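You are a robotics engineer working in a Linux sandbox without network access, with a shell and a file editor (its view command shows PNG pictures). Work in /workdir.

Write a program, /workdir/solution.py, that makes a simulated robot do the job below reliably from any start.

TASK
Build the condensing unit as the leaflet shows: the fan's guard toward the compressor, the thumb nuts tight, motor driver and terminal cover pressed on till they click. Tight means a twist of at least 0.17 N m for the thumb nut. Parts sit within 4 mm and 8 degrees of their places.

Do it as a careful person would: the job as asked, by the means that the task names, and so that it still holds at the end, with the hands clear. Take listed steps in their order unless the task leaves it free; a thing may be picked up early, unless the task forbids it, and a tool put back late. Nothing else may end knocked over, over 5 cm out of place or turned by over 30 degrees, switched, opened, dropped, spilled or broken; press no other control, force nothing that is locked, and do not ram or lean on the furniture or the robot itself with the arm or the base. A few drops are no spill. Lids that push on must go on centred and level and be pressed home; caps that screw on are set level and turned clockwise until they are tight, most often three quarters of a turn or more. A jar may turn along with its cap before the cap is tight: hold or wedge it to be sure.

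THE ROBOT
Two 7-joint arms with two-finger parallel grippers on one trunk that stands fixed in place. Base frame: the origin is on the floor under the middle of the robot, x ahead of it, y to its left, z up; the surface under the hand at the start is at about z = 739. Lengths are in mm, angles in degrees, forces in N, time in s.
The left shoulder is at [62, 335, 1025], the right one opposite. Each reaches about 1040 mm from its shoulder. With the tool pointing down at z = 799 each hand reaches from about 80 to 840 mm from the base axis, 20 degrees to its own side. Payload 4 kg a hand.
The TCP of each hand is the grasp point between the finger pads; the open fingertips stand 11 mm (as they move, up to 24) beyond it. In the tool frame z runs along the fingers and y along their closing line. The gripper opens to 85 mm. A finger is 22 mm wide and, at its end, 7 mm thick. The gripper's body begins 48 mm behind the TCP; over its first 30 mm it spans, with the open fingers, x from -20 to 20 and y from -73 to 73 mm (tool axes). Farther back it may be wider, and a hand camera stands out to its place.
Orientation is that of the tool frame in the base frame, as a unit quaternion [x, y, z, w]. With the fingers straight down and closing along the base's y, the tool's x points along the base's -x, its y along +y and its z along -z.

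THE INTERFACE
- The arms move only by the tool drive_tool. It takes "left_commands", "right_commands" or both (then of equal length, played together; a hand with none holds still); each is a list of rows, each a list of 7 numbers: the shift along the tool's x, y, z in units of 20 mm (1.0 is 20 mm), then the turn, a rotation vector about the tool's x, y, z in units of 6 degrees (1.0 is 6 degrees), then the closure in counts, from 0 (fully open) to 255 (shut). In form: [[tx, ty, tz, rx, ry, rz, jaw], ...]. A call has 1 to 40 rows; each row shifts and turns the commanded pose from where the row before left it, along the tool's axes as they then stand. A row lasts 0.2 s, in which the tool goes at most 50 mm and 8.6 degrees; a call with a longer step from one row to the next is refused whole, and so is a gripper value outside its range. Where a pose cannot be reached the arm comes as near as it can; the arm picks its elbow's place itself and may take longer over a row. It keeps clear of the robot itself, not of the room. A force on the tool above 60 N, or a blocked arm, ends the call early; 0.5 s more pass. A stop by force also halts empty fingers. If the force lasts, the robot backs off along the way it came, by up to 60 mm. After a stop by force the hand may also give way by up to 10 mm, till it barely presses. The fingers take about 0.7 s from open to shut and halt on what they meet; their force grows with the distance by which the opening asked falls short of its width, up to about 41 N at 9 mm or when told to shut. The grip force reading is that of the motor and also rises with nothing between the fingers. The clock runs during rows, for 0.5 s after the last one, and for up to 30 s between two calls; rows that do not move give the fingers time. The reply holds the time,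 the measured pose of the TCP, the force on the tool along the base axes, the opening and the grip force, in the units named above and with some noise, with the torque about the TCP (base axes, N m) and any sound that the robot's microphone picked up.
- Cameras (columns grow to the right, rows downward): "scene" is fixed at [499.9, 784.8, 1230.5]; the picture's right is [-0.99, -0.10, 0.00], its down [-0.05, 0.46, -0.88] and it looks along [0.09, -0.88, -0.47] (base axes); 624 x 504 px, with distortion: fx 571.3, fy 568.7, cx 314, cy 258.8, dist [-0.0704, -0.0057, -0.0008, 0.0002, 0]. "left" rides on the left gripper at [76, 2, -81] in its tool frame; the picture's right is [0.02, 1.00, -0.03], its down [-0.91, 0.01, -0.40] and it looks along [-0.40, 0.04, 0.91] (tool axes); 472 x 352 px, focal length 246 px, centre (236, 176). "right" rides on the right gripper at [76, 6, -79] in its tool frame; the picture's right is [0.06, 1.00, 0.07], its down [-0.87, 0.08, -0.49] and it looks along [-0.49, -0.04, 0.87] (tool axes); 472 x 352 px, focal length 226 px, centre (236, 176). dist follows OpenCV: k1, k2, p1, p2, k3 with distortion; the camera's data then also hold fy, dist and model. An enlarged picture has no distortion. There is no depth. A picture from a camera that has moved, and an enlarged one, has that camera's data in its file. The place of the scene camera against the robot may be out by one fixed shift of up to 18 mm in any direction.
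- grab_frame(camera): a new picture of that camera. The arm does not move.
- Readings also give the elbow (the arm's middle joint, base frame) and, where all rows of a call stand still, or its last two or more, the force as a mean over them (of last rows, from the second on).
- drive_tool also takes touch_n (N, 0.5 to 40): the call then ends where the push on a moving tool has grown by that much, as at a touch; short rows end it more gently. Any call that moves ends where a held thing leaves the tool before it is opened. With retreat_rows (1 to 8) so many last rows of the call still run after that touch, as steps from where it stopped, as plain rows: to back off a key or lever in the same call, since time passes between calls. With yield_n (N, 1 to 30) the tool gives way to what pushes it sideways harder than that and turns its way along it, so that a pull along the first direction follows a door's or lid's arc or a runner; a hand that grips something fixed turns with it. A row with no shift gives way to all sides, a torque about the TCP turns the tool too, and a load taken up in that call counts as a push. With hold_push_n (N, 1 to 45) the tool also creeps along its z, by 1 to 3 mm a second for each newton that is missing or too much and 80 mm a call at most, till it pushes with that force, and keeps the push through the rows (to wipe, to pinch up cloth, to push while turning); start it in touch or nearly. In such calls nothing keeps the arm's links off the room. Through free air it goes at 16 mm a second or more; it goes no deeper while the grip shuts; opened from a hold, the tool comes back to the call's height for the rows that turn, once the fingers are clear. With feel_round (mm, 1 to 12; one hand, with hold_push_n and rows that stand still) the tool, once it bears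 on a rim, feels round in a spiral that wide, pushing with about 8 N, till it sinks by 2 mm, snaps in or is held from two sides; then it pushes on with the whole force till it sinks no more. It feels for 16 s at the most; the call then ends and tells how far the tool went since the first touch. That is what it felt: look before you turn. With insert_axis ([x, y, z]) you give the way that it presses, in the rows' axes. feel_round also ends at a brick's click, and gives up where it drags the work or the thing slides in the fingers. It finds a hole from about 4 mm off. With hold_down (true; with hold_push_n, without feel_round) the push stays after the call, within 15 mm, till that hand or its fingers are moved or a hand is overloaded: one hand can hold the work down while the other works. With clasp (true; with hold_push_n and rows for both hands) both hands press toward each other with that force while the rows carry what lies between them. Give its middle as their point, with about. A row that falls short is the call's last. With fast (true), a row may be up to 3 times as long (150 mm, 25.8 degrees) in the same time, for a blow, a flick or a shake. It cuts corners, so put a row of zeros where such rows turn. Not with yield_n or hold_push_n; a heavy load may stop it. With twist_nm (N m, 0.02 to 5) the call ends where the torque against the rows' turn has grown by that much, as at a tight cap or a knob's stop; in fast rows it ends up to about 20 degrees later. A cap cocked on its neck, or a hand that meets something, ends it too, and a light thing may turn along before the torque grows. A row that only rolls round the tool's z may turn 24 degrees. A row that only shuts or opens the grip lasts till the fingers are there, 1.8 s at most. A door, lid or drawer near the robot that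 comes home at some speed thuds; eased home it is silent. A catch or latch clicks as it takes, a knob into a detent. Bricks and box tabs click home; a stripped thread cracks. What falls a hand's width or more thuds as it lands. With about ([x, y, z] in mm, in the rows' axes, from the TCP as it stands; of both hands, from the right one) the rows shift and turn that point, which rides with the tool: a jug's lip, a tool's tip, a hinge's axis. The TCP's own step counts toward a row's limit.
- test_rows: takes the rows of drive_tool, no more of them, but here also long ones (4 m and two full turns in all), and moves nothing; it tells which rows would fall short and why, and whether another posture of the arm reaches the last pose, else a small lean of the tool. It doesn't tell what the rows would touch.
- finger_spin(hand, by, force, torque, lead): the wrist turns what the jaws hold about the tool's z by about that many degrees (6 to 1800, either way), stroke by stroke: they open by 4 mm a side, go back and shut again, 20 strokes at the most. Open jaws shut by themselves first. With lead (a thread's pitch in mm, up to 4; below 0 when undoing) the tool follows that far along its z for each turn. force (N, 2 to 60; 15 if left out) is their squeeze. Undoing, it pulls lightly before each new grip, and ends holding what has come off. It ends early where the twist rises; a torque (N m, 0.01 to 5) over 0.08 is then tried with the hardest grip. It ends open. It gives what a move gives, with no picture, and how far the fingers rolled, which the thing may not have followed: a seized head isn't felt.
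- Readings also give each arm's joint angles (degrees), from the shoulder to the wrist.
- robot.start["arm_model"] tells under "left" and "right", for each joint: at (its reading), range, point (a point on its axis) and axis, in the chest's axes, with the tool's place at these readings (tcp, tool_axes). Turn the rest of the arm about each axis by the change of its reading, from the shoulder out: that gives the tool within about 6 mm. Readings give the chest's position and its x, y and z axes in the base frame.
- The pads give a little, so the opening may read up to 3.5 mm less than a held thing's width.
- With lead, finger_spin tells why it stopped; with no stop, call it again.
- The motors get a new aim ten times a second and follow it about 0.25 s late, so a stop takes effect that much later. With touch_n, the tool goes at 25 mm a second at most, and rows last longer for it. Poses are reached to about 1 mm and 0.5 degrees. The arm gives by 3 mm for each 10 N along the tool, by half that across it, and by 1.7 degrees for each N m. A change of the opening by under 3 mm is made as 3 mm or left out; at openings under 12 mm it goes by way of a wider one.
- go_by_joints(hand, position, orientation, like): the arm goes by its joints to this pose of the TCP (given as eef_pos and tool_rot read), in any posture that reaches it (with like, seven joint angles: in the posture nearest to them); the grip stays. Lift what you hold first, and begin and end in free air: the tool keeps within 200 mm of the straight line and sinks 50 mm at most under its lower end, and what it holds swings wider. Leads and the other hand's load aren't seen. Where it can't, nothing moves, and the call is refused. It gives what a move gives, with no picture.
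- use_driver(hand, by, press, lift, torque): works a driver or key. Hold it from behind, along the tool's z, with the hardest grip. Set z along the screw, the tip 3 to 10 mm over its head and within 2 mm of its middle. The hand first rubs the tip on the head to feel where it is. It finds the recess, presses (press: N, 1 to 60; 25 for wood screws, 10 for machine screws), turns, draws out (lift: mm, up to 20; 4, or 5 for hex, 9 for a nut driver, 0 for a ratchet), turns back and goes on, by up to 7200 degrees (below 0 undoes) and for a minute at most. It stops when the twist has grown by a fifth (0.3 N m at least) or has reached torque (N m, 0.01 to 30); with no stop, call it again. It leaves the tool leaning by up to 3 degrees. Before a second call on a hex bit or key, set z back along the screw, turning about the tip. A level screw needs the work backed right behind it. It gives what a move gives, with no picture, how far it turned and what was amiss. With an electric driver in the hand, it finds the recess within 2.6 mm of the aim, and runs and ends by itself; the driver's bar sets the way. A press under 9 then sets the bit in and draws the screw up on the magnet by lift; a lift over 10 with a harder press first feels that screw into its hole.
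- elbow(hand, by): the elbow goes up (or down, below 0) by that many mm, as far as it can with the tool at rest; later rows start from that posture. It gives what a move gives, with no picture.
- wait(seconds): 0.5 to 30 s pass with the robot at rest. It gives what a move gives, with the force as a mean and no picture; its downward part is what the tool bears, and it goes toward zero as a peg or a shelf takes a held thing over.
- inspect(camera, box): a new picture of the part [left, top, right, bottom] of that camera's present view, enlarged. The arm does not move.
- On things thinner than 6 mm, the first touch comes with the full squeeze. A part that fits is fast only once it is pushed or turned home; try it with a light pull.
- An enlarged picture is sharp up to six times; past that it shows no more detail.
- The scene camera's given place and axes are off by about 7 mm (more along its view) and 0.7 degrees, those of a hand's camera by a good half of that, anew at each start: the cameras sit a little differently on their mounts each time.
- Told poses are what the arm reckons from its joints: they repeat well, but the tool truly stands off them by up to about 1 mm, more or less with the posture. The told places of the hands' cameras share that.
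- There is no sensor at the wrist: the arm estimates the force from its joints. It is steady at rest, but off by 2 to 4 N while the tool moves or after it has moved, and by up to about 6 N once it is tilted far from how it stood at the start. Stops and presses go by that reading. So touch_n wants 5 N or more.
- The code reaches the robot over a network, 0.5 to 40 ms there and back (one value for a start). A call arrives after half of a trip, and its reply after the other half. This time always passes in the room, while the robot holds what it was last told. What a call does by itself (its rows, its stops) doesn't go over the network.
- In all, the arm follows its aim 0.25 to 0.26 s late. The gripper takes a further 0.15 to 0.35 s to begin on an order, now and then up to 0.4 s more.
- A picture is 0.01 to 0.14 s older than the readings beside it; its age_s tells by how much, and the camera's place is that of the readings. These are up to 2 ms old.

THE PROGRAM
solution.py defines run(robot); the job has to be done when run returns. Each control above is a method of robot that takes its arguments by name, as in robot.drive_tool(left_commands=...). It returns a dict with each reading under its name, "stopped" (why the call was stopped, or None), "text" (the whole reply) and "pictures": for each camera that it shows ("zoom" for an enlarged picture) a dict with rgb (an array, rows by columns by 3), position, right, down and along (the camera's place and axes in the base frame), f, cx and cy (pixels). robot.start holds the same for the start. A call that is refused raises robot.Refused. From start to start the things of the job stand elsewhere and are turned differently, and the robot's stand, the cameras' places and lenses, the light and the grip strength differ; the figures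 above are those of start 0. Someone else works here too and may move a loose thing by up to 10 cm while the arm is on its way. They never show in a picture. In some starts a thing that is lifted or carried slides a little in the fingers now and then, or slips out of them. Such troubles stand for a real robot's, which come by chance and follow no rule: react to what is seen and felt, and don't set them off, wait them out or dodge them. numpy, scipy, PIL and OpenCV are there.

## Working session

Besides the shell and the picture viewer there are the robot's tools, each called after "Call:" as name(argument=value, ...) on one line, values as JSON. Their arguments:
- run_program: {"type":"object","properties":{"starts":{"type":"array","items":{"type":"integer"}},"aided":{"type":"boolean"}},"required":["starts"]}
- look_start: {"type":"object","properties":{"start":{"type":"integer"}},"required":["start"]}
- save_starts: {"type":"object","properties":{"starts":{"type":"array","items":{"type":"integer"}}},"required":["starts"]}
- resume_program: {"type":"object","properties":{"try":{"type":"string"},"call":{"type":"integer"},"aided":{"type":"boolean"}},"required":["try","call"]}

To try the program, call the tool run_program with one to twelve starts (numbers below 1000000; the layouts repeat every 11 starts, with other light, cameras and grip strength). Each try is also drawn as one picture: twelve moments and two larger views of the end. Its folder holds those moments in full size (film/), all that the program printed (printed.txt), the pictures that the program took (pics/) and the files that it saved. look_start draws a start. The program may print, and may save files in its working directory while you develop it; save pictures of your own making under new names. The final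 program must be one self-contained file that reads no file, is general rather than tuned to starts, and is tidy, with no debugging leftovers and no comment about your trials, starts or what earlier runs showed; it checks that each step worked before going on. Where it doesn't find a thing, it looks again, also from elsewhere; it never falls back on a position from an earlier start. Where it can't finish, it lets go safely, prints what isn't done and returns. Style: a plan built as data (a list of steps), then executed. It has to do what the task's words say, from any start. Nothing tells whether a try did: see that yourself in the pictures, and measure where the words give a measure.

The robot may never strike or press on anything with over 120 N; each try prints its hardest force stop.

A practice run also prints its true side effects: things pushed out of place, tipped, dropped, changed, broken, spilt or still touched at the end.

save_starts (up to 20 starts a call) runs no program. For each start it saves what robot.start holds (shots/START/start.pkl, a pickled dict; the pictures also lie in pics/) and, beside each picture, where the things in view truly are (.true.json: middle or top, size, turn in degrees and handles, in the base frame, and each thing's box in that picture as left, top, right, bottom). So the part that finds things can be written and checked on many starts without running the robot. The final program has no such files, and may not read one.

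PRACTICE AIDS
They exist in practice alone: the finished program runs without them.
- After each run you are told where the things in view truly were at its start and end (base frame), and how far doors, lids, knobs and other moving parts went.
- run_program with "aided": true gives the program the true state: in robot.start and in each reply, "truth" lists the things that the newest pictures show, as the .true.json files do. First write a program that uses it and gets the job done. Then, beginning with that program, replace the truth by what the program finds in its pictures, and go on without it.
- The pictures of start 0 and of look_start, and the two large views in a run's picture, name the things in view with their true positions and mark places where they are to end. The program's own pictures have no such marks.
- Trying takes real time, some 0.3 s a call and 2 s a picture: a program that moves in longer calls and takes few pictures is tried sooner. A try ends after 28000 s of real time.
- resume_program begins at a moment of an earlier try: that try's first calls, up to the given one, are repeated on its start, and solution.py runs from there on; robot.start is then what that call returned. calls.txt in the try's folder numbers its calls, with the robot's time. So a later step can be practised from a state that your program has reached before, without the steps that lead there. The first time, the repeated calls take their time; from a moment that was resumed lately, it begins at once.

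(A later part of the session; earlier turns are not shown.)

Call:
run_program(starts=[300,301,302,303,304,305,306,307,308,309,310])

```text
start 300: the program ran to its end; ended at 1527 s after 611 calls; force stops 0; side effects: none; picture: runs/039_start300/film.png
truly, at the start (base frame, mm): compressor mount middle [569.0, 12.0, 753.0], turned -56.0 degrees; compressor mount middle [632.0, -164.0, 753.0], turned -92.0 degrees; compressor mount middle [679.0, -150.0, 753.0], turned -51.0 degrees; small compressor middle [828.0, -114.0, 799.0], turned -91.0 degrees; guarded fan middle [666.0, 349.0, 789.0], turned -96.0 degrees; finned condenser middle [677.0, 495.0, 812.0], turned 79.0 degrees; small receiver middle [728.0, 427.0, 812.0], turned 65.0 degrees; discharge pipe middle [688.0, 554.0, 771.0], turned 169.0 degrees; liquid pipe middle [615.0, 445.0, 772.0], turned 169.0 degrees; thumb nut middle [540.0, -52.0, 753.0], turned -64.0 degrees; thumb nut middle [580.0, -51.0, 753.0], turned -62.0 degrees; thumb nut middle [556.0, -150.0, 753.0], turned -48.0 degrees; terminal cover middle [691.0, -195.0, 754.0], turned -91.0 degrees; motor driver middle [903.0, -262.0, 769.0], turned -37.0 degrees; base pan middle [684.0, 140.0, 766.0], turned -80.0 degrees
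truly, at the end (base frame, mm): compressor mount middle [732.0, 99.0, 764.0], turned -41.0 degrees; compressor mount middle [633.0, 90.0, 764.0], turned -83.0 degrees; compressor mount middle [690.0, 9.0, 764.0], turned 4.0 degrees; small compressor middle [687.0, 52.0, 825.0], turned -85.0 degrees; guarded fan middle [676.0, 207.0, 800.0], turned -85.0 degrees; finned condenser middle [673.0, 239.0, 817.0], turned 95.0 degrees; small receiver middle [599.0, 152.0, 817.0], turned -9.0 degrees; discharge pipe middle [710.0, 163.0, 888.0], turned 77.0 degrees; liquid pipe middle [608.0, 193.0, 889.0], turned 77.0 degrees; thumb nut middle [690.0, 8.0, 783.0], turned -90.0 degrees; thumb nut middle [733.0, 99.0, 783.0], turned -150.0 degrees; thumb nut middle [633.0, 90.0, 783.0], turned -126.0 degrees; terminal cover middle [681.0, 55.0, 857.0], turned -45.0 degrees; motor driver middle [601.0, 27.0, 780.0], turned 95.0 degrees; parts board middle [676.0, 492.0, 753.0], turned -101.0 degrees
The condensing unit is built.

start 301: the program ran to its end; ended at 1795 s after 627 calls; force stops 0; side effects: none; picture: runs/039_start301/film.png
truly, at the start (base frame, mm): compressor mount middle [554.0, -301.0, 745.0], turned -58.0 degrees; compressor mount middle [534.0, -137.0, 745.0], turned -71.0 degrees; compressor mount middle [606.0, -256.0, 745.0], turned -89.0 degrees; small compressor middle [775.0, -236.0, 795.0], turned -80.0 degrees; guarded fan middle [671.0, 231.0, 784.0], turned -95.0 degrees; finned condenser middle [710.0, 373.0, 810.0], turned 89.0 degrees; small receiver middle [778.0, 307.0, 810.0], turned 67.0 degrees; discharge pipe middle [711.0, 438.0, 765.0], turned 179.0 degrees; liquid pipe middle [651.0, 306.0, 766.0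], turned 179.0 degrees; thumb nut middle [583.0, -209.0, 745.0], turned -94.0 degrees; thumb nut middle [537.0, -248.0, 745.0], turned -114.0 degrees; thumb nut middle [577.0, -104.0, 745.0], turned -105.0 degrees; terminal cover middle [635.0, -414.0, 746.0], turned -101.0 degrees; motor driver middle [764.0, -341.0, 762.0], turned 10.0 degrees; base pan middle [752.0, 13.0, 759.0], turned -80.0 degrees
truly, at the end (base frame, mm): compressor mount middle [609.0, -41.0, 757.0], turned -15.0 degrees; compressor mount middle [720.0, -56.0, 757.0], turned -146.0 degrees; compressor mount middle [652.0, -143.0, 757.0], turned -104.0 degrees; small compressor middle [658.0, -96.0, 824.0], turned -99.0 degrees; guarded fan middle [685.0, 75.0, 796.0], turned -98.0 degrees; finned condenser middle [689.0, 110.0, 816.0], turned 82.0 degrees; small receiver middle [587.0, 33.0, 816.0], turned 82.0 degrees; discharge pipe middle [711.0, 18.0, 894.0], turned 65.0 degrees; liquid pipe middle [607.0, 76.0, 895.0], turned -115.0 degrees; thumb nut middle [719.0, -57.0, 778.0], turned -89.0 degrees; thumb nut middle [610.0, -41.0, 778.0], turned 155.0 degrees; thumb nut middle [651.0, -144.0, 778.0], turned 95.0 degrees; terminal cover middle [652.0, -91.0, 860.0], turned -41.0 degrees; motor driver middle [559.0, -102.0, 775.0], turned 82.0 degrees; parts board middle [709.0, 368.0, 744.0], turned -91.0 degrees
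Trouble with 'bring the studs within reach': the base pan is out of reach.
The condensing unit is built.

start 302: the program ran to its end; ended at 1443 s after 586 calls; force stops 0; side effects: none; picture: runs/039_start302/film.png
truly, at the start (base frame, mm): compressor mount middle [629.0, -245.0, 752.0], turned -69.0 degrees; compressor mount middle [566.0, -268.0, 752.0], turned -98.0 degrees; compressor mount middle [604.0, -350.0, 752.0], turned -105.0 degrees; small compressor middle [729.0, -256.0, 801.0], turned -99.0 degrees; guarded fan middle [810.0, 173.0, 790.0], turned -93.0 degrees; finned condenser middle [680.0, 336.0, 815.0], turned 96.0 degrees; small receiver middle [754.0, 281.0, 815.0], turned -153.0 degrees; discharge pipe middle [674.0, 400.0, 771.0], turned -174.0 degrees; liquid pipe middle [632.0, 265.0, 772.0], turned -173.0 degrees; thumb nut middle [506.0, -164.0, 752.0], turned -102.0 degrees; thumb nut middle [537.0, -235.0, 752.0], turned -84.0 degrees; thumb nut middle [543.0, -384.0, 752.0], turned -63.0 degrees; terminal cover middle [654.0, -371.0, 753.0], turned -96.0 degrees; motor driver middle [676.0, -441.0, 769.0], turned 41.0 degrees; parts board middle [681.0, 332.0, 752.0], turned -84.0 degrees; base pan middle [738.0, -18.0, 766.0], turned -95.0 degrees
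truly, at the end (base frame, mm): compressor mount middle [724.0, -75.0, 764.0], turned -101.0 degrees; compressor mount middle [642.0, -142.0, 764.0], turned -55.0 degrees; compressor mount middle [624.0, -36.0, 764.0], turned -91.0 degrees; small compressor middle [658.0, -100.0, 829.0], turned -110.0 degrees; guarded fan middle [720.0, 57.0, 802.0], turned -111.0 degrees; finned condenser middle [731.0, 90.0, 821.0], turned 70.0 degrees; small receiver middle [618.0, 39.0, 821.0], turned -152.0 degrees; discharge pipe middle [732.0, -2.0, 897.0], turned -128.0 degrees; liquid pipe middle [647.0, 75.0, 899.0], turned -128.0 degrees; thumb nut middle [642.0, -143.0, 784.0], turned 55.0 degrees; thumb nut middle [624.0, -37.0, 784.0], turned -59.0 degrees; terminal cover middle [654.0, -94.0, 864.0], turned -51.0 degrees; motor driver middle [563.0, -84.0, 781.0], turned 70.0 degrees; parts board middle [680.0, 332.0, 752.0], turned -84.0 degrees
The condensing unit is built.

start 303: the program ran to its end; ended at 1398 s after 556 calls; force stops 0; side effects: none; picture: runs/039_start303/film.png
truly, at the start (base frame, mm): compressor mount middle [658.0, -324.0, 750.0], turned -98.0 degrees; compressor mount middle [553.0, -303.0, 750.0], turned -69.0 degrees; compressor mount middle [592.0, -364.0, 750.0], turned -77.0 degrees; small compressor middle [761.0, -356.0, 799.0], turned -104.0 degrees; guarded fan middle [775.0, 130.0, 788.0], turned -99.0 degrees; finned condenser middle [712.0, 325.0, 813.0], turned 86.0 degrees; small receiver middle [776.0, 258.0, 813.0], turned -69.0 degrees; discharge pipe middle [717.0, 389.0, 769.0], turned 176.0 degrees; liquid pipe middle [653.0, 263.0, 770.0], turned 176.0 degrees; thumb nut middle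 [514.0, -210.0, 750.0], turned -73.0 degrees; thumb nut middle [484.0, -299.0, 750.0], turned -102.0 degrees; thumb nut middle [523.0, -384.0, 750.0], turned -120.0 degrees; terminal cover middle [474.0, -412.0, 751.0], turned -74.0 degrees; motor driver middle [666.0, -496.0, 767.0], turned -33.0 degrees
truly, at the end (base frame, mm): compressor mount middle [756.0, -164.0, 761.0], turned -75.0 degrees; compressor mount middle [675.0, -235.0, 761.0], turned -60.0 degrees; compressor mount middle [654.0, -130.0, 761.0], turned -69.0 degrees; small compressor middle [691.0, -191.0, 826.0], turned -109.0 degrees; guarded fan middle [747.0, -31.0, 800.0], turned -109.0 degrees; finned condenser middle [757.0, 1.0, 819.0], turned 71.0 degrees; small receiver middle [646.0, -54.0, 819.0], turned -42.0 degrees; discharge pipe middle [761.0, -92.0, 895.0], turned -126.0 degrees; liquid pipe middle [673.0, -17.0, 896.0], turned -127.0 degrees; thumb nut middle [756.0, -164.0, 781.0], turned -140.0 degrees; thumb nut middle [675.0, -235.0, 781.0], turned 112.0 degrees; thumb nut middle [654.0, -130.0, 781.0], turned -64.0 degrees; terminal cover middle [686.0, -185.0, 862.0], turned -13.0 degrees; motor driver middle [595.0, -178.0, 779.0], turned 71.0 degrees; parts board middle [712.0, 321.0, 749.0], turned -94.0 degrees
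The condensing unit is built.

start 304: the program ran to its end; ended at 1820 s after 610 calls; force stops 0; side effects: none; picture: runs/039_start304/film.png
truly, at the start (base frame, mm): compressor mount middle [631.0, -245.0, 754.0], turned -86.0 degrees; compressor mount middle [602.0, -32.0, 754.0], turned -126.0 degrees; compressor mount middle [627.0, -74.0, 754.0], turned -73.0 degrees; small compressor middle [833.0, -124.0, 806.0], turned -54.0 degrees; guarded fan middle [705.0, 345.0, 795.0], turned -74.0 degrees; finned condenser middle [678.0, 525.0, 822.0], turned 75.0 degrees; small receiver middle [730.0, 442.0, 822.0], turned 102.0 degrees; discharge pipe middle [696.0, 591.0, 775.0], turned 165.0 degrees; liquid pipe middle [602.0, 473.0, 776.0], turned 165.0 degrees; thumb nut middle [534.0, -83.0, 754.0], turned -78.0 degrees; thumb nut middle [716.0, -78.0, 754.0], turned -119.0 degrees; thumb nut middle [620.0, -146.0, 754.0], turned -81.0 degrees; terminal cover middle [723.0, -275.0, 755.0], turned -118.0 degrees; motor driver middle [824.0, -271.0, 772.0], turned 10.0 degrees
truly, at the end (base frame, mm): compressor mount middle [608.0, 86.0, 767.0], turned -78.0 degrees; compressor mount middle [724.0, 73.0, 767.0], turned -123.0 degrees; compressor mount middle [655.0, -20.0, 767.0], turned -102.0 degrees; small compressor middle [659.0, 29.0, 836.0], turned -97.0 degrees; guarded fan middle [685.0, 209.0, 808.0], turned -97.0 degrees; finned condenser middle [689.0, 245.0, 828.0], turned 83.0 degrees; small receiver middle [584.0, 164.0, 828.0], turned 42.0 degrees; discharge pipe middle [712.0, 149.0, 910.0], turned -115.0 degrees; liquid pipe middle [604.0, 208.0, 911.0], turned -115.0 degrees; thumb nut middle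 [609.0, 86.0, 788.0], turned 111.0 degrees; thumb nut middle [723.0, 72.0, 788.0], turned 46.0 degrees; thumb nut middle [654.0, -20.0, 788.0], turned 40.0 degrees; terminal cover middle [653.0, 35.0, 874.0], turned -73.0 degrees; motor driver middle [557.0, 22.0, 785.0], turned 83.0 degrees; parts board middle [677.0, 521.0, 753.0], turned -105.0 degrees
The condensing unit is built.

start 305: the program ran to its end; ended at 1549 s after 611 calls; force stops 0; side effects: none; picture: runs/039_start305/film.png
truly, at the start (base frame, mm): compressor mount middle [503.0, -256.0, 741.0], turned -84.0 degrees; compressor mount middle [598.0, -221.0, 741.0], turned -120.0 degrees; compressor mount middle [532.0, -225.0, 741.0], turned -137.0 degrees; small compressor middle [757.0, -272.0, 787.0], turned -85.0 degrees; guarded fan middle [792.0, 213.0, 777.0], turned -94.0 degrees; finned condenser middle [716.0, 393.0, 801.0], turned 55.0 degrees; small receiver middle [735.0, 307.0, 801.0], turned 66.0 degrees; discharge pipe middle [752.0, 442.0, 759.0], turned 145.0 degrees; liquid pipe middle [638.0, 372.0, 760.0], turned 145.0 degrees; thumb nut middle [538.0, -140.0, 741.0], turned -62.0 degrees; thumb nut middle [546.0, -301.0, 741.0], turned -88.0 degrees; thumb nut middle [743.0, -176.0, 741.0], turned -103.0 degrees; terminal cover middle [617.0, -399.0, 742.0], turned -119.0 degrees; motor driver middle [721.0, -391.0, 757.0], turned -15.0 degrees; base pan middle [728.0, 14.0, 754.0], turned -94.0 degrees
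truly, at the end (base frame, mm): compressor mount middle [617.0, -22.0, 752.0], turned -65.0 degrees; compressor mount middle [716.0, -49.0, 752.0], turned 168.0 degrees; compressor mount middle [643.0, -121.0, 752.0], turned -163.0 degrees; small compressor middle [655.0, -79.0, 814.0], turned -105.0 degrees; guarded fan middle [701.0, 74.0, 788.0], turned -106.0 degrees; finned condenser middle [709.0, 106.0, 806.0], turned 74.0 degrees; small receiver middle [606.0, 49.0, 806.0], turned 8.0 degrees; discharge pipe middle [718.0, 19.0, 878.0], turned -123.0 degrees; liquid pipe middle [631.0, 85.0, 880.0], turned -124.0 degrees; thumb nut middle [643.0, -121.0, 771.0], turned 133.0 degrees; thumb nut middle [618.0, -22.0, 771.0], turned -114.0 degrees; thumb nut middle [716.0, -50.0, 771.0], turned 126.0 degrees; terminal cover middle [651.0, -73.0, 847.0], turned -75.0 degrees; motor driver middle [564.0, -72.0, 768.0], turned 74.0 degrees; parts board middle [714.0, 390.0, 740.0], turned -125.0 degrees
Trouble with 'set the compressor': the compressor has slipped.
The condensing unit is built.

start 306: the program ran to its end; ended at 1673 s after 713 calls; force stops 0; side effects: none; picture: runs/039_start306/film.png
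truly, at the start (base frame, mm): compressor mount middle [484.0, 213.0, 746.0], turned -57.0 degrees; compressor mount middle [588.0, 276.0, 746.0], turned -17.0 degrees; compressor mount middle [544.0, 156.0, 746.0], turned -70.0 degrees; small compressor middle [783.0, 341.0, 795.0], turned -60.0 degrees; guarded fan middle [393.0, 640.0, 784.0], turned -45.0 degrees; finned condenser middle [385.0, 845.0, 809.0], turned 127.0 degrees; small receiver middle [477.0, 836.0, 809.0], turned -141.0 degrees; discharge pipe middle [346.0, 896.0, 765.0], turned -143.0 degrees; liquid pipe middle [380.0, 758.0, 766.0], turned -143.0 degrees; thumb nut middle [695.0, 234.0, 746.0], turned -38.0 degrees; thumb nut middle [605.0, 189.0, 746.0], turned -88.0 degrees; thumb nut middle [606.0, 99.0, 746.0], turned -54.0 degrees; terminal cover middle [652.0, 52.0, 747.0], turned -37.0 degrees; motor driver middle [883.0, 279.0, 763.0], turned 27.0 degrees; base pan middle [523.0, 436.0, 759.0], turned -13.0 degrees; parts board middle [387.0, 841.0, 745.0], turned -53.0 degrees
truly, at the end (base frame, mm): compressor mount middle [648.0, 386.0, 758.0], turned -33.0 degrees; compressor mount middle [574.0, 465.0, 758.0], turned -51.0 degrees; compressor mount middle [544.0, 362.0, 758.0], turned -74.0 degrees; small compressor middle [603.0, 400.0, 823.0], turned -17.0 degrees; guarded fan middle [442.0, 452.0, 796.0], turned -16.0 degrees; finned condenser middle [409.0, 462.0, 815.0], turned 163.0 degrees; small receiver middle [468.0, 351.0, 815.0], turned -141.0 degrees; discharge pipe middle [501.0, 469.0, 892.0], turned 145.0 degrees; liquid pipe middle [430.0, 378.0, 893.0], turned 145.0 degrees; thumb nut middle [575.0, 466.0, 778.0], turned -64.0 degrees; thumb nut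 middle [649.0, 387.0, 778.0], turned 134.0 degrees; thumb nut middle [543.0, 362.0, 778.0], turned -146.0 degrees; terminal cover middle [597.0, 395.0, 859.0], turned -128.0 degrees; motor driver middle [594.0, 304.0, 775.0], turned 163.0 degrees; base pan middle [508.0, 410.0, 759.0], turned -17.0 degrees
Trouble with 'set the terminal cover': the compressor is not where it was.
The condensing unit is built.

start 307: the program ran to its end; ended at 1663 s after 584 calls; force stops 0; side effects: none; picture: runs/039_start307/film.png
truly, at the start (base frame, mm): compressor mount middle [500.0, -182.0, 749.0], turned -94.0 degrees; compressor mount middle [563.0, -372.0, 749.0], turned -94.0 degrees; compressor mount middle [574.0, -415.0, 749.0], turned -78.0 degrees; small compressor middle [694.0, -446.0, 800.0], turned -108.0 degrees; guarded fan middle [738.0, 82.0, 789.0], turned -107.0 degrees; finned condenser middle [726.0, 243.0, 815.0], turned 86.0 degrees; small receiver middle [794.0, 172.0, 815.0], turned 78.0 degrees; discharge pipe middle [731.0, 310.0, 769.0], turned 176.0 degrees; liquid pipe middle [663.0, 177.0, 770.0], turned 176.0 degrees; thumb nut middle [484.0, -534.0, 749.0], turned -130.0 degrees; thumb nut middle [454.0, -356.0, 749.0], turned -78.0 degrees; thumb nut middle [533.0, -437.0, 749.0], turned -99.0 degrees; terminal cover middle [547.0, -309.0, 750.0], turned -129.0 degrees; motor driver middle [610.0, -556.0, 767.0], turned -21.0 degrees
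truly, at the end (base frame, mm): compressor mount middle [674.0, -185.0, 761.0], turned -96.0 degrees; compressor mount middle [767.0, -249.0, 761.0], turned -37.0 degrees; compressor mount middle [663.0, -298.0, 761.0], turned -89.0 degrees; small compressor middle [693.0, -257.0, 830.0], turned -125.0 degrees; guarded fan middle [796.0, -111.0, 802.0], turned -125.0 degrees; finned condenser middle [817.0, -82.0, 822.0], turned 55.0 degrees; small receiver middle [688.0, -105.0, 822.0], turned 108.0 degrees; discharge pipe middle [794.0, -176.0, 902.0], turned -142.0 degrees; liquid pipe middle [726.0, -76.0, 903.0], turned -142.0 degrees; thumb nut middle [673.0, -184.0, 782.0], turned -110.0 degrees; thumb nut middle [664.0, -298.0, 782.0], turned 57.0 degrees; terminal cover middle [691.0, -250.0, 867.0], turned -114.0 degrees; motor driver middle [599.0, -217.0, 779.0], turned 55.0 degrees
The condensing unit is built.

start 308: the program ran to its end; ended at 2109 s after 817 calls; force stops 0; side effects: none; picture: runs/039_start308/film.png
truly, at the start (base frame, mm): compressor mount middle [553.0, -300.0, 746.0], turned -79.0 degrees; compressor mount middle [604.0, -345.0, 746.0], turned -85.0 degrees; compressor mount middle [514.0, -421.0, 746.0], turned -91.0 degrees; small compressor middle [696.0, -388.0, 792.0], turned -118.0 degrees; guarded fan middle [699.0, 115.0, 782.0], turned -120.0 degrees; finned condenser middle [689.0, 255.0, 806.0], turned 88.0 degrees; small receiver middle [751.0, 195.0, 806.0], turned -68.0 degrees; discharge pipe middle [691.0, 315.0, 764.0], turned 178.0 degrees; liquid pipe middle [636.0, 195.0, 765.0], turned 178.0 degrees; thumb nut middle [481.0, -259.0, 746.0], turned -94.0 degrees; thumb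 nut middle [607.0, -547.0, 746.0], turned -70.0 degrees; thumb nut middle [555.0, -381.0, 746.0], turned -90.0 degrees; terminal cover middle [498.0, -304.0, 747.0], turned -121.0 degrees; motor driver middle [707.0, -522.0, 762.0], turned -25.0 degrees; base pan middle [742.0, -101.0, 759.0], turned -80.0 degrees; parts board middle [689.0, 251.0, 746.0], turned -92.0 degrees
truly, at the end (base frame, mm): compressor mount middle [706.0, -249.0, 758.0], turned -74.0 degrees; compressor mount middle [756.0, -162.0, 758.0], turned -35.0 degrees; compressor mount middle [654.0, -162.0, 758.0], turned -76.0 degrees; small compressor middle [706.0, -206.0, 819.0], turned -90.0 degrees; guarded fan middle [708.0, -47.0, 793.0], turned -90.0 degrees; finned condenser middle [707.0, -15.0, 811.0], turned 90.0 degrees; small receiver middle [624.0, -98.0, 811.0], turned -54.0 degrees; discharge pipe middle [738.0, -96.0, 883.0], turned -108.0 degrees; liquid pipe middle [638.0, -56.0, 884.0], turned 72.0 degrees; thumb nut middle [755.0, -162.0, 776.0], turned -101.0 degrees; thumb nut middle [654.0, -162.0, 776.0], turned -130.0 degrees; thumb nut middle [705.0, -250.0, 776.0], turned 8.0 degrees; terminal cover middle [700.0, -201.0, 852.0], turned -62.0 degrees; motor driver middle [617.0, -223.0, 774.0], turned 90.0 degrees
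Trouble with 'set thumb nut 2': the right arm was stopped on its way.
Trouble with 'set thumb nut 2': the fingers did not get hold of the thumb nut.
Trouble with 'set thumb nut 2': the fingers did not get hold of the thumb nut.
Trouble with 'set thumb nut 2': the right arm was stopped on its way.
Trouble with 'set thumb nut 3': the right arm was stopped on its way.
Trouble with 'set the discharge pipe': the left arm was stopped on its way.
The condensing unit is built.

start 309: the program ran to its end; ended at 1539 s after 599 calls; force stops 0; side effects: none; picture: runs/039_start309/film.png
truly, at the start (base frame, mm): compressor mount middle [699.0, -69.0, 742.0], turned -41.0 degrees; compressor mount middle [750.0, -162.0, 742.0], turned -111.0 degrees; compressor mount middle [611.0, -159.0, 742.0], turned -110.0 degrees; small compressor middle [879.0, -108.0, 791.0], turned -62.0 degrees; guarded fan middle [653.0, 343.0, 781.0], turned -78.0 degrees; finned condenser middle [606.0, 511.0, 806.0], turned 89.0 degrees; small receiver middle [674.0, 448.0, 806.0], turned -68.0 degrees; discharge pipe middle [608.0, 575.0, 762.0], turned 179.0 degrees; liquid pipe middle [550.0, 446.0, 763.0], turned 179.0 degrees; thumb nut middle [685.0, -131.0, 742.0], turned -90.0 degrees; thumb nut middle [556.0, -6.0, 742.0], turned -91.0 degrees; thumb nut middle [627.0, -247.0, 742.0], turned -97.0 degrees; terminal cover middle [697.0, -214.0, 743.0], turned -95.0 degrees; motor driver middle [929.0, -252.0, 759.0], turned 13.0 degrees; base pan middle [766.0, 165.0, 756.0], turned -127.0 degrees; parts board middle [606.0, 507.0, 742.0], turned -91.0 degrees
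truly, at the end (base frame, mm): compressor mount middle [731.0, 100.0, 754.0], turned -34.0 degrees; compressor mount middle [627.0, 73.0, 754.0], turned -104.0 degrees; compressor mount middle [655.0, 177.0, 754.0], turned -81.0 degrees; small compressor middle [660.0, 106.0, 819.0], turned -136.0 degrees; guarded fan middle [782.0, 223.0, 793.0], turned -136.0 degrees; finned condenser middle [806.0, 246.0, 812.0], turned 44.0 degrees; small receiver middle [682.0, 248.0, 812.0], turned -37.0 degrees; discharge pipe middle [768.0, 163.0, 888.0], turned -153.0 degrees; liquid pipe middle [723.0, 269.0, 889.0], turned -153.0 degrees; thumb nut middle [626.0, 73.0, 774.0], turned -140.0 degrees; thumb nut middle [730.0, 100.0, 774.0], turned -136.0 degrees; thumb nut middle [655.0, 177.0, 774.0], turned -150.0 degrees; terminal cover middle [659.0, 114.0, 855.0], turned -95.0 degrees; motor driver middle [580.0, 160.0, 772.0], turned 45.0 degrees; parts board middle [606.0, 507.0, 742.0], turned -91.0 degrees
The condensing unit is built.

start 310: the program ran to its end; ended at 1462 s after 596 calls; force stops 0; side effects: none; picture: runs/039_start310/film.png
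truly, at the start (base frame, mm): compressor mount middle [584.0, -198.0, 743.0], turned -94.0 degrees; compressor mount middle [560.0, -272.0, 743.0], turned -54.0 degrees; compressor mount middle [608.0, -353.0, 743.0], turned -81.0 degrees; small compressor middle [763.0, -293.0, 792.0], turned -72.0 degrees; guarded fan middle [848.0, 171.0, 781.0], turned -76.0 degrees; finned condenser middle [685.0, 301.0, 806.0], turned 88.0 degrees; small receiver middle [750.0, 237.0, 806.0], turned 67.0 degrees; discharge pipe middle [687.0, 365.0, 762.0], turned 178.0 degrees; liquid pipe middle [627.0, 237.0, 763.0], turned 178.0 degrees; thumb nut middle [510.0, -360.0, 743.0], turned -96.0 degrees; thumb nut middle [499.0, -240.0, 743.0], turned -100.0 degrees; thumb nut middle [631.0, -294.0, 743.0], turned -89.0 degrees; terminal cover middle [587.0, -146.0, 744.0], turned -57.0 degrees; motor driver middle [762.0, -459.0, 760.0], turned -5.0 degrees; base pan middle [764.0, -47.0, 757.0], turned -82.0 degrees; parts board middle [684.0, 297.0, 743.0], turned -92.0 degrees
truly, at the end (base frame, mm): compressor mount middle [742.0, -102.0, 755.0], turned -154.0 degrees; compressor mount middle [673.0, -185.0, 755.0], turned -100.0 degrees; compressor mount middle [635.0, -84.0, 755.0], turned -76.0 degrees; small compressor middle [680.0, -138.0, 820.0], turned -100.0 degrees; guarded fan middle [711.0, 27.0, 793.0], turned -100.0 degrees; finned condenser middle [717.0, 60.0, 812.0], turned 80.0 degrees; small receiver middle [615.0, -11.0, 812.0], turned 82.0 degrees; discharge pipe middle [735.0, -29.0, 888.0], turned 63.0 degrees; liquid pipe middle [637.0, 29.0, 889.0], turned 63.0 degrees; thumb nut middle [635.0, -84.0, 775.0], turned 7.0 degrees; thumb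 nut middle [672.0, -185.0, 775.0], turned 113.0 degrees; thumb nut middle [741.0, -102.0, 775.0], turned -96.0 degrees; terminal cover middle [675.0, -133.0, 855.0], turned -28.0 degrees; motor driver middle [584.0, -141.0, 772.0], turned 80.0 degrees; parts board middle [684.0, 297.0, 743.0], turned -92.0 degrees
The condensing unit is built.
```

```bash
cd /workdir && cat src/60_grips.py src/70_skills.py | grep -v '# DEV$' | head -c 29000
```

```text
# ---------------------------------------------------------------- choosing a grip

MEETING = 220   # the height over the bench at which one hand gives a part to the other
# How much wider than a part the fingers open, how far off the pads' middle they take it, and what that costs.
MANNERS = (16, 0, 0), (7, 0, 15), (7, 7, 20), (7, -7, 20)


@dataclass
class Grip:
    cost: float
    arm: Arm
    turn: np.ndarray            # how the thing will be turned against the frame that it is brought to
    take: np.ndarray = None     # the tool's frame on the thing
    handle: Handle = None
    opening: float = WIDE       # of the fingers, as they go round it


def grip_on(handle, scale, bearing, tilt, lean=0.0):
    """The tool's frame on a part that stands at the origin."""
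    slant = np.radians(abs(wrap(tilt, 90)))
    beyond = (handle.depth * scale - 6.1 * np.sin(slant) - 4.9 * (1 - np.cos(slant))) / np.cos(slant)
    tool = pointing(np.multiply(handle.at, scale), bearing, tilt, lean)
    return backed(tool, fingertip(handle.width * scale) - min(beyond, 22))


@lru_cache(maxsize=None)
def holds_on(kind, number, scale, offset):
    """All the tool frames on one of a part's handles in which only the pads touch the part, at its nominal size."""
    handle = kind.handles[number]
    holds = [grip_on(handle, scale, *way) @ pose((offset, 0, 0))
             for way in itertools.product(handle.bearings, range(0, 360, 6), handle.leans)]
    holds = [hold for hold in holds if hand_clearance(hold, handle.width * scale + 8, kind.points * scale) > 1]
    return sized(pose(), 1 / scale) @ np.reshape(holds, (-1, 4, 4))


def lookout(tool, rise):
    """Where the hand waits and looks before it goes down to the tool frame."""
    return backed(raised(tool, rise), 45)


class Access:
    """How well an arm gets at a thing in some frame, with each hold and each turn that leaves it looking the same."""

    def __init__(self, bench, arm, thing, frame, holds, gap, rise, beside=()):
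        kind, self.arm, self.holds, self.gap, self.rise = thing.kind, arm, holds, gap, rise
        bottom, points = kind.bottom(frame), np.concatenate([bench.obstacles(thing), *beside])
        near = np.linalg.norm(points[:, :2] - frame[:2, 3], axis=1) < 400
        self.points = points[near & (points[:, 2] > min(bottom + 1.5, bench.level + 40))]
        self.tools = frame @ kind.turns @ holds[:, None]
        tools, body = self.tools.reshape(-1, 4, 4), hand_points(round(gap))
        heights = tools[:, 2, :3] @ body.T + tools[:, 2, 3:] - min(bottom, bench.level + 16)
        clear = (heights > np.where(body[:, 2] > -30, 1, 8)).all(1) & (tools[:, 2, 2] < -0.25)
        tools, weight = tools[clear], kind.weight * bench.scale ** 3
        costs = np.full(len(clear), np.inf)
        costs[clear] = np.maximum(arm.strain(tools, weight), arm.strain(raised(tools, rise), weight))
        costs[clear] += 10 * np.isinf(arm.strain(lookout(tools, rise)))
        if bottom < bench.level + MEETING - 30:
            costs[clear] += 3.6 * np.arccos(np.minimum(-tools[:, 2, 2], 1)) + 2.5 * np.abs(tools[:, 2, 1])
        self.costs = costs.reshape(self.tools.shape[:2])
        self.least, self.turns = self.costs.min(1), {}

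    def best_turn(self, hold):
        """For one of the holds: the least cost, now with the things round it, and that turn."""
        if hold not in self.turns:
            best = np.inf, 0
            for turn in np.argsort(self.costs[hold]):
                cost, tool = self.costs[hold, turn], self.tools[hold, turn]
                if cost < best[0] and hand_clearance(tool, self.gap, self.points) > 1.5:
                    stages = tool, backed(tool, 25), raised(tool, self.rise), lookout(tool, self.rise)
                    room = min(hand_clearance(stage, self.gap, self.points) for stage in stages)
                    best = min(best, (cost + (max(14 - room, 0) / 4) ** 2 if room > 1.5 else np.inf, turn))
            self.least[hold], self.turns[hold] = best
        return self.least[hold], self.turns[hold]


class Grips:
    """The ways to take a thing that is in some frame."""

    def __init__(self, bench, thing, frame, handles=(0,), arms=None):
        self.bench, self.thing, self.ways = bench, thing, []
        for (play, offset, fee), number, arm in itertools.product(MANNERS, handles, arms or bench.arms):
            handle, holds = thing.kind.handles[number], holds_on(thing.kind, number, bench.scale, offset)
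            gap = min(handle.width * bench.scale + play, WIDE)
            self.ways.append((fee + number, handle, Access(bench, arm, thing, frame, holds, gap, handle.lift)))

    def best(self, end, entry=10, beside=()):
        """The grip that suits best to bring it to a frame, clear of the further sets of points beside that; or None."""
        best, least = None, np.inf
        for fee, handle, here in self.ways:
            holds = np.flatnonzero(here.least + fee < least)
            if len(holds):
                there = Access(self.bench, here.arm, self.thing, end, here.holds[holds],
                               handle.width * self.bench.scale + 8, entry + 10, beside)
                for bound, k in sorted(zip(here.least[holds] + there.least + fee, itertools.count())):
                    if bound < least and here.best_turn(holds[k])[0] < least:
                        (taking, first), (putting, second) = here.best_turn(holds[k]), there.best_turn(k)
                        if taking + putting + fee < least:
                            least, (first, second) = taking + putting + fee, self.thing.kind.turns[[first, second]]
                            best = Grip(least, here.arm, second @ inv(first), first @ there.holds[k], handle, here.gap)
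        return best


def keep_grip(bench, arm, end):
    """The grip that an arm has on its load, if that can bring it to a frame; or None."""
    cost, turn = Access(bench, arm, arm.load, end, inv(arm.hold)[None], arm.gap + 8, 20).best_turn(0)
    return Grip(cost, arm, arm.load.kind.turns[turn]) if np.isfinite(cost) else None


# ---------------------------------------------------------------- taking and letting go

def withdraw(arm):
    """Lets go and draws the hand back to where it sees what it held."""
    arm.load = None
    arm.set_opening(max(arm.opening, arm.gap + 10))
    arm.move(backed(arm.tool, 25), lookout(arm.tool, 25), pace=15, rest=2)


def reach_for(bench, thing, grip):
    """Brings the open hand over a thing, and measures it from there."""
    grip.arm.opening = WIDE
    bench.travel(grip.arm, lookout(thing.frame @ grip.take, 20))
    if not bench.sight(grip.arm, thing):
        raise Trouble(f"the {thing.kind.name} is not where it was")


def grasp(bench, thing, grip):
    """Goes down round a thing and shuts the fingers on it."""
    reach_for(bench, thing, grip)
    arm, tool, width = grip.arm, thing.frame @ grip.take, grip.handle.width * bench.scale
    arm.opening = grip.opening
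    arm.move(backed(tool, 25), rest=2)
    for _ in range(2):
        if norm((arm.tool - tool)[:3, 3]) > 2:
            arm.move(tool, touch_n=8)
    if norm((arm.tool - tool)[:3, 3]) < 2.5:
        arm.set_opening(width - grip.handle.squeeze)
        if abs(arm.gap - width) < 4.5 and arm.grips:
            return
    withdraw(arm)
    raise Trouble(f"the fingers did not get hold of the {thing.kind.name}")


def check_load(bench, arm):
    if not (arm.grips and bench.sight_load(arm)):
        raise Trouble(f"the {arm.load.kind.name} has slipped")


def pick(bench, thing, grip):
    grasp(bench, thing, grip)
    arm, clear = grip.arm, thing.at[2] + 20
    arm.take(thing)
    arm.move(raised(arm.tool, grip.handle.lift), pace=10, rest=2)
    for _ in range(5 if thing.kind.weight else 0):
        if thing.at[2] < clear and not arm.reply["stopped"]:    # too heavy this far out
            arm.move(pose(25 * unit((arm.shoulder - thing.at) * (1, 1, 0))) @ arm.tool, pace=10, rest=2)
    check_load(bench, arm)


def lower(arm, aim):
    """Goes down to the aim, or until the load is stopped; gives how far it stays above the aim."""
    for force, past in ((7, 2), (10, 3)):
        if arm.tool[2, 3] - aim[2, 3] > 1.5 and arm.grips:
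            arm.move(raised(aim, -past), pace=4, touch_n=force)
    return arm.tool[2, 3] - aim[2, 3]


def lay(arm, frame):
    """Lowers the load to a frame on the bench that it is over, and lets go."""
    aim = raised(frame @ inv(arm.hold), -1)
    arm.move(raised(aim, arm.tool[2, 3] - aim[2, 3]), pace=20)
    lower(arm, aim)
    thing = arm.load
    withdraw(arm)
    thing.frame = frame


# ---------------------------------------------------------------- parts that lie badly

def anywhere(frame):
    return True


def any_grip(bench, thing, frame):
    """A function that gives the best grip by any handle from this frame to another."""
    return Grips(bench, thing, frame, range(len(thing.kind.handles))).best


def plan_move(bench, thing, grip_for, aims, count=6):
    """A grip that brings a part to a free spot, and its frame there; or None.

    Each aim is a way to rest, and a test that the frame has to pass.
    """
    for rest, suits in aims:
        stance = thing.kind.stance(bench.scale, *rest)
        for spot in bench.free_spots(thing, stance)[:count]:
            frames = [pose(spot, yaw) @ stance for yaw in np.arange(0, thing.kind.period_in(stance) or 1, 30)]
            moves = [(grip, frame) for grip, frame in zip(map(grip_for, frames), frames) if grip]
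            for grip, frame in sorted(moves, key=lambda move: move[0].cost):
                if suits(frame):
                    return grip, frame @ grip.turn
    return None


def move_part(bench, thing, aims, count=6):
    """Moves a part to a free spot, for the first of the aims that can be met."""
    move = plan_move(bench, thing, any_grip(bench, thing, thing.frame), aims, count)
    if not move:
        raise Trouble(f"the hands can't move the {thing.kind.name} as it lies")
    grip, frame = move
    pick(bench, thing, grip)
    if norm(untwist(grip.arm.hold @ grip.take)[3:]) > 8:    # it has swung in the fingers
        _, frame = plan_move(bench, thing, partial(keep_grip, bench, grip.arm), aims, count) or (None, None)
    if frame is None:
        raise Trouble(f"the {thing.kind.name} hangs badly in the fingers")
    bench.travel(grip.arm, raised(frame @ inv(grip.arm.hold), 25))
    check_load(bench, grip.arm)
    lay(grip.arm, frame)
    if not bench.sight(grip.arm, thing):
        raise Trouble(f"the {thing.kind.name} did not stay where it was set down")


def free_hands(bench):
    """Sets down what a hand still holds: on a free spot, or else right where it is."""
    for arm in bench.arms:
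        thing = arm.load
        if thing:
            arm.rest()
            aims = [(rest, anywhere) for rest in (*thing.kind.rests, UPRIGHT)]
            move = arm.grips and plan_move(bench, thing, partial(keep_grip, bench, arm), aims)
            with suppress(Trouble):
                if move:
                    bench.travel(arm, raised(move[1] @ inv(arm.hold), 35))
                    lay(arm, move[1])
            if arm.load and arm.grips:
                lay(arm, raised(thing.frame, bench.level - thing.kind.bottom(thing.frame)))
            arm.load, thing.fallen = None, True


def plan_hand_over(bench, thing, start, seat):
    """The grips with which one hand takes a part up and the other to its seat, and the frame between; or None."""
    plans = []
    for (giver, taker), yaw in itertools.product(itertools.permutations(bench.arms), (0, -25, 25)):
        meeting = sized(pose((560, 0, bench.level + MEETING), yaw, roll=45 * giver.side), bench.scale)
        taking = Grips(bench, thing, meeting, arms=[taker]).best(seat.frame(bench), seat.entry)
        if taking:
            tool = meeting @ taking.take
            hand = [carry(stage, hand_points(gap, 10))
                    for stage, gap in ((tool, 40), (lookout(tool, 20), 85), (lookout(tool, 70), 85))]
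            giving = Grips(bench, thing, start, [1], [giver]).best(meeting, -10, hand)
            plans += [(giving, taking, meeting)] if giving else []
    return min(plans, key=lambda plan: plan[0].cost + plan[1].cost, default=None)


def hand_over(bench, thing, giving, taking, meeting):
    giver, taker = giving.arm, taking.arm
    pick(bench, thing, giving)
    bench.travel(giver, meeting @ giving.turn @ inv(giver.hold))
    check_load(bench, giver)
    thing.frame = thing.frame @ inv(giving.turn)
    giver.take(thing)
    bench.travel(taker, backed(thing.frame @ taking.take, 200))
    grasp(bench, thing, taking)
    taker.take(thing)
    giver.load = None
    giver.set_opening(giver.gap + 12)
    giver.move(backed(giver.tool, 25), backed(giver.tool, 200), pace=20)
    check_load(bench, taker)


def fetch(bench, thing, seat):
    """Gets a part into a hand that can seat it, first moving it or standing it up if need be; gives the grip."""
    def direct(frame):
        upright = min(tilt_of(frame @ turn) for turn in kind.turns) < (20 if stands else 50)
        return upright and Grips(bench, thing, frame).best(seat.frame(bench), seat.entry)

    def onward(frame):
        if stands:
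            return plan_move(bench, thing, any_grip(bench, thing, frame), [(UPRIGHT, direct)], 2)
        return plan_hand_over(bench, thing, frame, seat)

    kind, stands = thing.kind, UPRIGHT in thing.kind.rests
    aims = [(rest, direct if rest == UPRIGHT else onward) for rest in kind.rests if rest != UPSIDE_DOWN]
    for _ in range(4):
        if grip := direct(thing.frame):
            pick(bench, thing, grip)
            return grip
        if plan := not stands and onward(thing.frame):
            hand_over(bench, thing, *plan)
            return plan[1]
        move_part(bench, thing, aims + [(rest, anywhere) for rest in kind.rests])
    raise Trouble(f"the {kind.name} does not come to hand")


# ---------------------------------------------------------------- seating

# How far beside the measured place a part is tried, if it does not go in.
FEELING = (0, 0), (0, 0), (1.3, 0), (-1.3, 0), (0, 1.3), (0, -1.3), (1.8, 1.8), (-1.8, -1.8), (1.8, -1.8), (-1.8, 1.8)


@dataclass(eq=False)
class Seat:
    """A part's place in the unit."""
    kind: Kind
    entry: float    # how far the part goes into it
    points: list    # for each of the part's pegs: the kind of part that bears it, and where

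    def frame(self, bench):
        """The frame that brings the part's pegs to the points, as they were last seen."""
        points = np.array([carry(bench.first(host).frame, point) for host, point in self.points])
        pegs = np.array(self.kind.pegs, float)
        here, there = ((p - p.mean(0)) @ (1, 1j, 0) for p in (pegs, points))
        yaw = np.degrees(np.angle(np.vdot(here, there)))
        return sized(pose(points.mean(0), yaw), bench.scale) @ pose(-pegs.mean(0))

    def holds(self, bench, thing):
        marks = [*self.kind.pegs, self.kind.mesh.high * UP]
        wanted = carry(self.frame(bench), marks)
        return any(np.abs(carry(thing.frame @ turn, marks) - wanted).max() < 3.5 for turn in self.kind.turns)

    def part(self, bench):
        return next((thing for thing in bench.things if thing.seat is self), None)


def ease(arm, *tools):
    """A short move with a load."""
    if not (arm.move(*tools, pace=20, rest=2) and arm.grips):
        raise Trouble(f"the {arm.load.kind.name} has slipped or met something")


def put(bench, grip, seat):
    """Carries the load over its seat, measures both once more, lowers it by touch and lets go."""
    arm, thing, entry = grip.arm, grip.arm.load, seat.entry * bench.scale

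    def goal(rise=0.0):
        return raised(seat.frame(bench) @ grip.turn @ inv(arm.hold), rise)

    bench.travel(arm, lookout(goal(), entry + 8))
    for aside in FEELING:
        check_load(bench, arm)
        for kind, point in dict(seat.points).items():
            host = bench.first(kind)
            if kind is not PAN:
                ease(arm, arm.clear_view(lookout(goal(), entry + 8), carry(host.frame, point) + entry * UP))
            if not bench.sight(arm, host):
                raise Trouble(f"the {kind.name} is not where it was")
        if thing.kind.slender:
            ease(arm, goal(entry + 12))
            check_load(bench, arm)
        aim = pose((*aside, 0)) @ goal()
        ease(arm, raised(aim, entry + 8))
        if lower(arm, aim) < min(0.75 * entry, 3) and arm.grips:
            withdraw(arm)
            thing.frame = seat.frame(bench)
            return
        ease(arm, goal(entry + 8), lookout(goal(), entry + 8))
    raise Trouble(f"the {thing.kind.name} does not go into its seat")


def install(bench, seat):
    """Takes a loose part and sets it in the seat."""
    loose, place = [thing for thing in bench.all(seat.kind) if not thing.seat], seat.frame(bench)[:3, 3]
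    if not loose:
        raise Trouble(f"no {seat.kind.name} was found")
    thing = min(loose, key=lambda thing: norm(thing.at - place))
    if not (seat.kind is NUT and seat.holds(bench, thing)):     # a nut that is on its stud may have caught the thread
        grip = fetch(bench, thing, seat)
        grip.arm.clicked = False
        put(bench, grip, seat)
        thing.fast = grip.arm.clicked and seat.kind in (DRIVER, COVER)
        if not (thing.fast or bench.sight(grip.arm, thing) and seat.holds(bench, thing)):
            raise Trouble(f"the {seat.kind.name} is not in its seat")
    thing.seat = seat


def press_home(bench, seat):
    """Presses on a seated part with the shut fingertips until it clicks."""
    thing = seat.part(bench)
    grip = Grips(bench, thing, thing.frame).best(thing.frame, 25)
    if not grip:
        raise Trouble(f"the {seat.kind.name} is out of reach")
    reach_for(bench, thing, grip)
    arm = grip.arm
    arm.set_opening(0)
    tips = carry(arm.tool, pads_mesh(0).quads.reshape(-1, 3))
    tip = tips[tips[:, 2] < tips[:, 2].min() + 0.5].mean(0)
    touch = pose(carry(thing.frame, seat.kind.mesh.high * UP) - tip) @ arm.tool
    arm.move(raised(touch, 12), raised(touch, 4), pace=15)
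    arm.clicked = False
    for preload, force in ((0, 25), (0, 40), (6, 40)):
        if preload:
            arm.move(raised(touch, -preload), pace=3)
        arm.move(raised(touch, -50), pace=3, touch_n=force)
        arm.move(raised(touch, 4), pace=5)
        if arm.clicked:
            break
    arm.move(raised(touch, 25), pace=15)
    thing.fast = arm.clicked
    if not thing.fast:
        raise Trouble(f"the {seat.kind.name} did not click")


# ---------------------------------------------------------------- the thumb nuts

PAN_SPREAD = 125    # how far from its middle the pan's friction acts
BOUT = 240          # how far a nut is turned between two looks at it


def longest_run(holds, good):
    """The longest unbroken row of good holds."""
    numbers = np.flatnonzero(good)
    return holds[max(np.split(numbers, np.flatnonzero(np.diff(numbers) > 1) + 1), key=len)]


@lru_cache(maxsize=None)
def free_stroke(x, y, scale):
    """Tool frames on the nut at x, y of the pan, a degree apart, in which the hand keeps clear of the compressor."""
    body = carry(COMPRESSOR_SEAT, COMPRESSOR.points) - (x, y, 32)
    body, handle = body[body[:, 2] > 8] * scale, NUT.handles[0]
    bearings = heading((x, y) - COMPRESSOR_SEAT[:2, 3]) - np.arange(-40, 41)
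    holds = np.array([raised(grip_on(handle, scale, bearing, 0), 2) for bearing in bearings])
    return longest_run(holds, [hand_clearance(hold, handle.width * scale + 8, body) > 3.5 for hold in holds])[:71]


def best_stroke(bench, pan, stud, spare=0.0):
    """The arm that can roll farthest round a stud, and its tool frames on a nut at the origin."""
    holds, place = pose(yaw=heading(pan[:, 0])) @ free_stroke(*stud, bench.scale), carry(pan, (*stud, 35))
    strokes = []
    for arm in sorted(bench.arms, key=lambda arm: norm(arm.shoulder - place)):
        tools = pose(place + spare * unit((place - arm.shoulder) * (1, 1, 0))) @ holds
        strokes.append((arm, longest_run(holds, np.isfinite(arm.strain(tools)))))
    return max(strokes, key=lambda stroke: len(stroke[1]))


def can_turn_nuts(bench, pan, angle, spare):
    """Whether each stud's free stroke, or that angle of it, can be made with so much reach to spare."""
    return all(len(best_stroke(bench, pan, stud, spare)[1]) >= min(len(free_stroke(*stud, bench.scale)), angle)
               for stud in STUDS)


def swept(points, way, margin):
    """Whether the pan comes near the points in any of these frames."""
    return any((np.abs(carry(inv(frame), points[::4])[:, :2]) < PAN.mesh.high[:2] + margin).all(1).any()
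               for frame in way)


def trail(frame, hitch, move):
    """The frames that the pan goes through when it is drawn by one of its points, round which it can swing."""
    way = [frame]
    for step in [np.divide(move, 6)] * 6:
        lever = carry(way[-1], hitch) - way[-1][:3, 3]
        swing = np.degrees(np.cross(lever, step)[2] / (lever @ lever + PAN_SPREAD ** 2))
        way.append(pose(step) @ turned(way[-1], swing, hitch))
    return way[1:]


def plan_slide(bench, pan):
    """The least slide that brings the studs within reach: by which mount and how far, and the parts in its way."""
    moves = sorted(((x, y, 0) for x in range(-200, 101, 10) for y in range(-195, 196, 15)), key=norm)
    loose = [thing for thing in bench.things if thing is not pan and not thing.seat]
    least, best = np.inf, None
    for move, mount in itertools.product(moves, bench.all(MOUNT)):
        way = trail(pan.frame, carry(inv(pan.frame), mount.at), move)
        if norm(move) < least and can_turn_nuts(bench, way[-1], 40, 12):
            hit = [thing for thing in loose if swept(thing.points, way, 8)]
            cost = norm(move) + sum(np.inf if thing.kind in (BOARD, *BOARDED) else 100 + 20 * thing.kind.weight
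                                    for thing in hit)
            if cost < least:
                least, best = cost, (mount, move, hit)
    if not best:
        raise Trouble("there is no room to draw the pan within reach")
    return best


def draw_near(bench):
    """Slides the pan over the bench by a mount, so that a hand can stand upright over each stud."""
    pan = bench.first(PAN)
    mount, move, hit = plan_slide(bench, pan)
    hitch = carry(inv(pan.frame), mount.at)
    for thing in hit:
        def clear(frame, points=thing.kind.points):
            return not swept(carry(frame, points), trail(pan.frame, hitch, move), 30)
        move_part(bench, thing, [(UPRIGHT, clear)], 30)
    arm = bench.nearer_arm(mount.at + move)
    grip = Grips(bench, mount, mount.frame, arms=[arm]).best(mount.frame)
    if not grip:
        raise Trouble("the base pan is out of reach")
    grasp(bench, mount, grip)
    start = arm.tool
    arm.move(pose(move) @ start, pace=6)
    bench.shift(pan, trail(pan.frame, hitch, (arm.tool - start)[:3, 3] * (1, 1, 0))[-1])
    withdraw(arm)
    if not bench.sight(bench.overlook(pan.at), pan, 30, 25):
        raise Trouble("the base pan did not follow the hand")


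def sight_nut(bench, arm, nut, holds):
    """Measures a nut on its stud, with the open hand round it in each of the holds."""
    views = []
    for hold in holds:
        if not arm.move(pose(nut.at) @ hold, pace=10, rest=2):
            raise Trouble("the hand was stopped at the thumb nut")
        views.append(arm.look(nut.corners, 4))
    frames = [raised(nut.frame, rise) for rise in (2, 0, -2)]
    share, frame = roam(NUT.mesh, frames, views, bench.solids(nut), (2, 2, 2, 0, 0, 0), 3)
    if share < PROOF:
        raise Trouble("the thumb nut is not seen on its stud")
    nut.frame = frame


def turn_nut(arm, width, angle):
    """A bout of clockwise strokes with the hardest grip; tells whether they all ran through."""
    third = np.r_[0, 0, 0, 0, 0, angle / 3]
    arm.opening = width - 12
    rows = [arm.row(), *[arm.row(third)] * 3]
    arm.opening = width + 8
    rows += [arm.row(), *[arm.row(-third)] * 3]
    return arm.drive((rows * int(np.ceil(BOUT / angle)))[:-3], twist_nm=1.2)


def tighten(bench, seat):
    """Turns a nut down stroke by stroke, until it is on its foot and the hardest grip only slips round it."""
    nut, pan = seat.part(bench), bench.first(PAN)
    foot = carry(pan.frame @ COMPRESSOR_SEAT, (0, 0, 4))[2]
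    arm, holds = best_stroke(bench, pan.frame, seat.points[0][1][:2])
    if len(holds) < 10:
        raise Trouble("the thumb nut is out of reach")
    width = NUT.handles[0].width * bench.scale
    arm.opening = width + 8
    bench.travel(arm, pose(nut.at + 30 * UP) @ holds[-1])
    if not bench.sight(arm, nut):
        raise Trouble("the thumb nut is not on its stud")
    heights = []
    while len(heights) < 30 and len(holds) > 9:
        sight_nut(bench, arm, nut, holds[[-1, 0]])
        heights.append(nut.at[2] - foot)
        if len(heights) > 4 and heights[-5] - 1 < heights[-1] < 1.5:
            nut.fast = True
            arm.move(raised(arm.tool, 30), pace=15)
            return
        arm.move(pose(nut.at) @ holds[0])
        if not turn_nut(arm, width, len(holds) - 1):    # the hand met something, so it goes on with shorter strokes
            heights.pop()
            holds = holds[1:-len(holds) // 4]
            arm.rest()
    raise Trouble("the thumb nut does not come tight")
```

```bash
cd /workdir && ls runs/039_start308 && head -c 1500 runs/039_start308/calls.txt && grep -n -i "stop\|reach\|block" runs/039_start308/calls.txt | cut -c1-260 | head -50
```

```text
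calls.txt
film
film.png
pics
printed.txt
solution.py
1 0.0 s grab_frame
2 0.1 s grab_frame
3 7.6 s drive_tool
4 15.1 s go_by_joints
5 16.4 s go_by_joints
6 21.4 s drive_tool
7 21.4 s inspect
8 21.4 s inspect
9 21.4 s inspect
10 25.9 s drive_tool
11 25.9 s inspect
12 26.0 s inspect
13 26.0 s inspect
14 30.5 s drive_tool
15 30.5 s inspect
16 30.5 s inspect
17 30.6 s inspect
18 37.2 s drive_tool
19 42.1 s drive_tool
20 42.1 s inspect
21 42.1 s inspect
22 42.2 s inspect
23 46.7 s drive_tool
24 46.7 s inspect
25 46.7 s inspect
26 46.7 s inspect
27 51.3 s drive_tool
28 51.3 s inspect
29 51.3 s inspect
30 51.3 s inspect
31 56.2 s drive_tool
32 56.2 s inspect
33 62.4 s drive_tool
34 62.4 s inspect
35 64.3 s drive_tool
36 64.3 s inspect
37 66.3 s drive_tool
38 72.7 s drive_tool
39 80.4 s drive_tool
40 80.5 s inspect
41 82.4 s drive_tool
42 82.4 s inspect
43 84.4 s drive_tool
44 93.6 s drive_tool
45 98.1 s drive_tool
46 98.2 s inspect
47 99.8 s inspect
48 106.6 s drive_tool
49 112.4 s drive_tool
50 112.4 s inspect
51 117.7 s drive_tool
52 117.7 s inspect
53 123.1 s drive_tool
54 123.1 s inspect
55 129.7 s drive_tool
56 136.8 s drive_tool
57 136.8 s inspect
58 144.0 s drive_tool
59 149.8 s drive_tool
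60 149.8 s inspect
61 154.0 s drive_tool
62 154.0 s inspect
63 154.5 s inspect
64 155.3 s inspect
65 156.2 s inspect
66 162.3 s drive_tool
67 166.6 s drive_tool
68 166.6 s inspect
69 166.8 s inspect
70 170.1 s drive_tool
71 170.2 s inspect
72 170.8 s inspect
73 171.5 s inspect
74 171.7 s inspect
75 175.6 s drive_tool
76 175.6 s inspect
77 181
```

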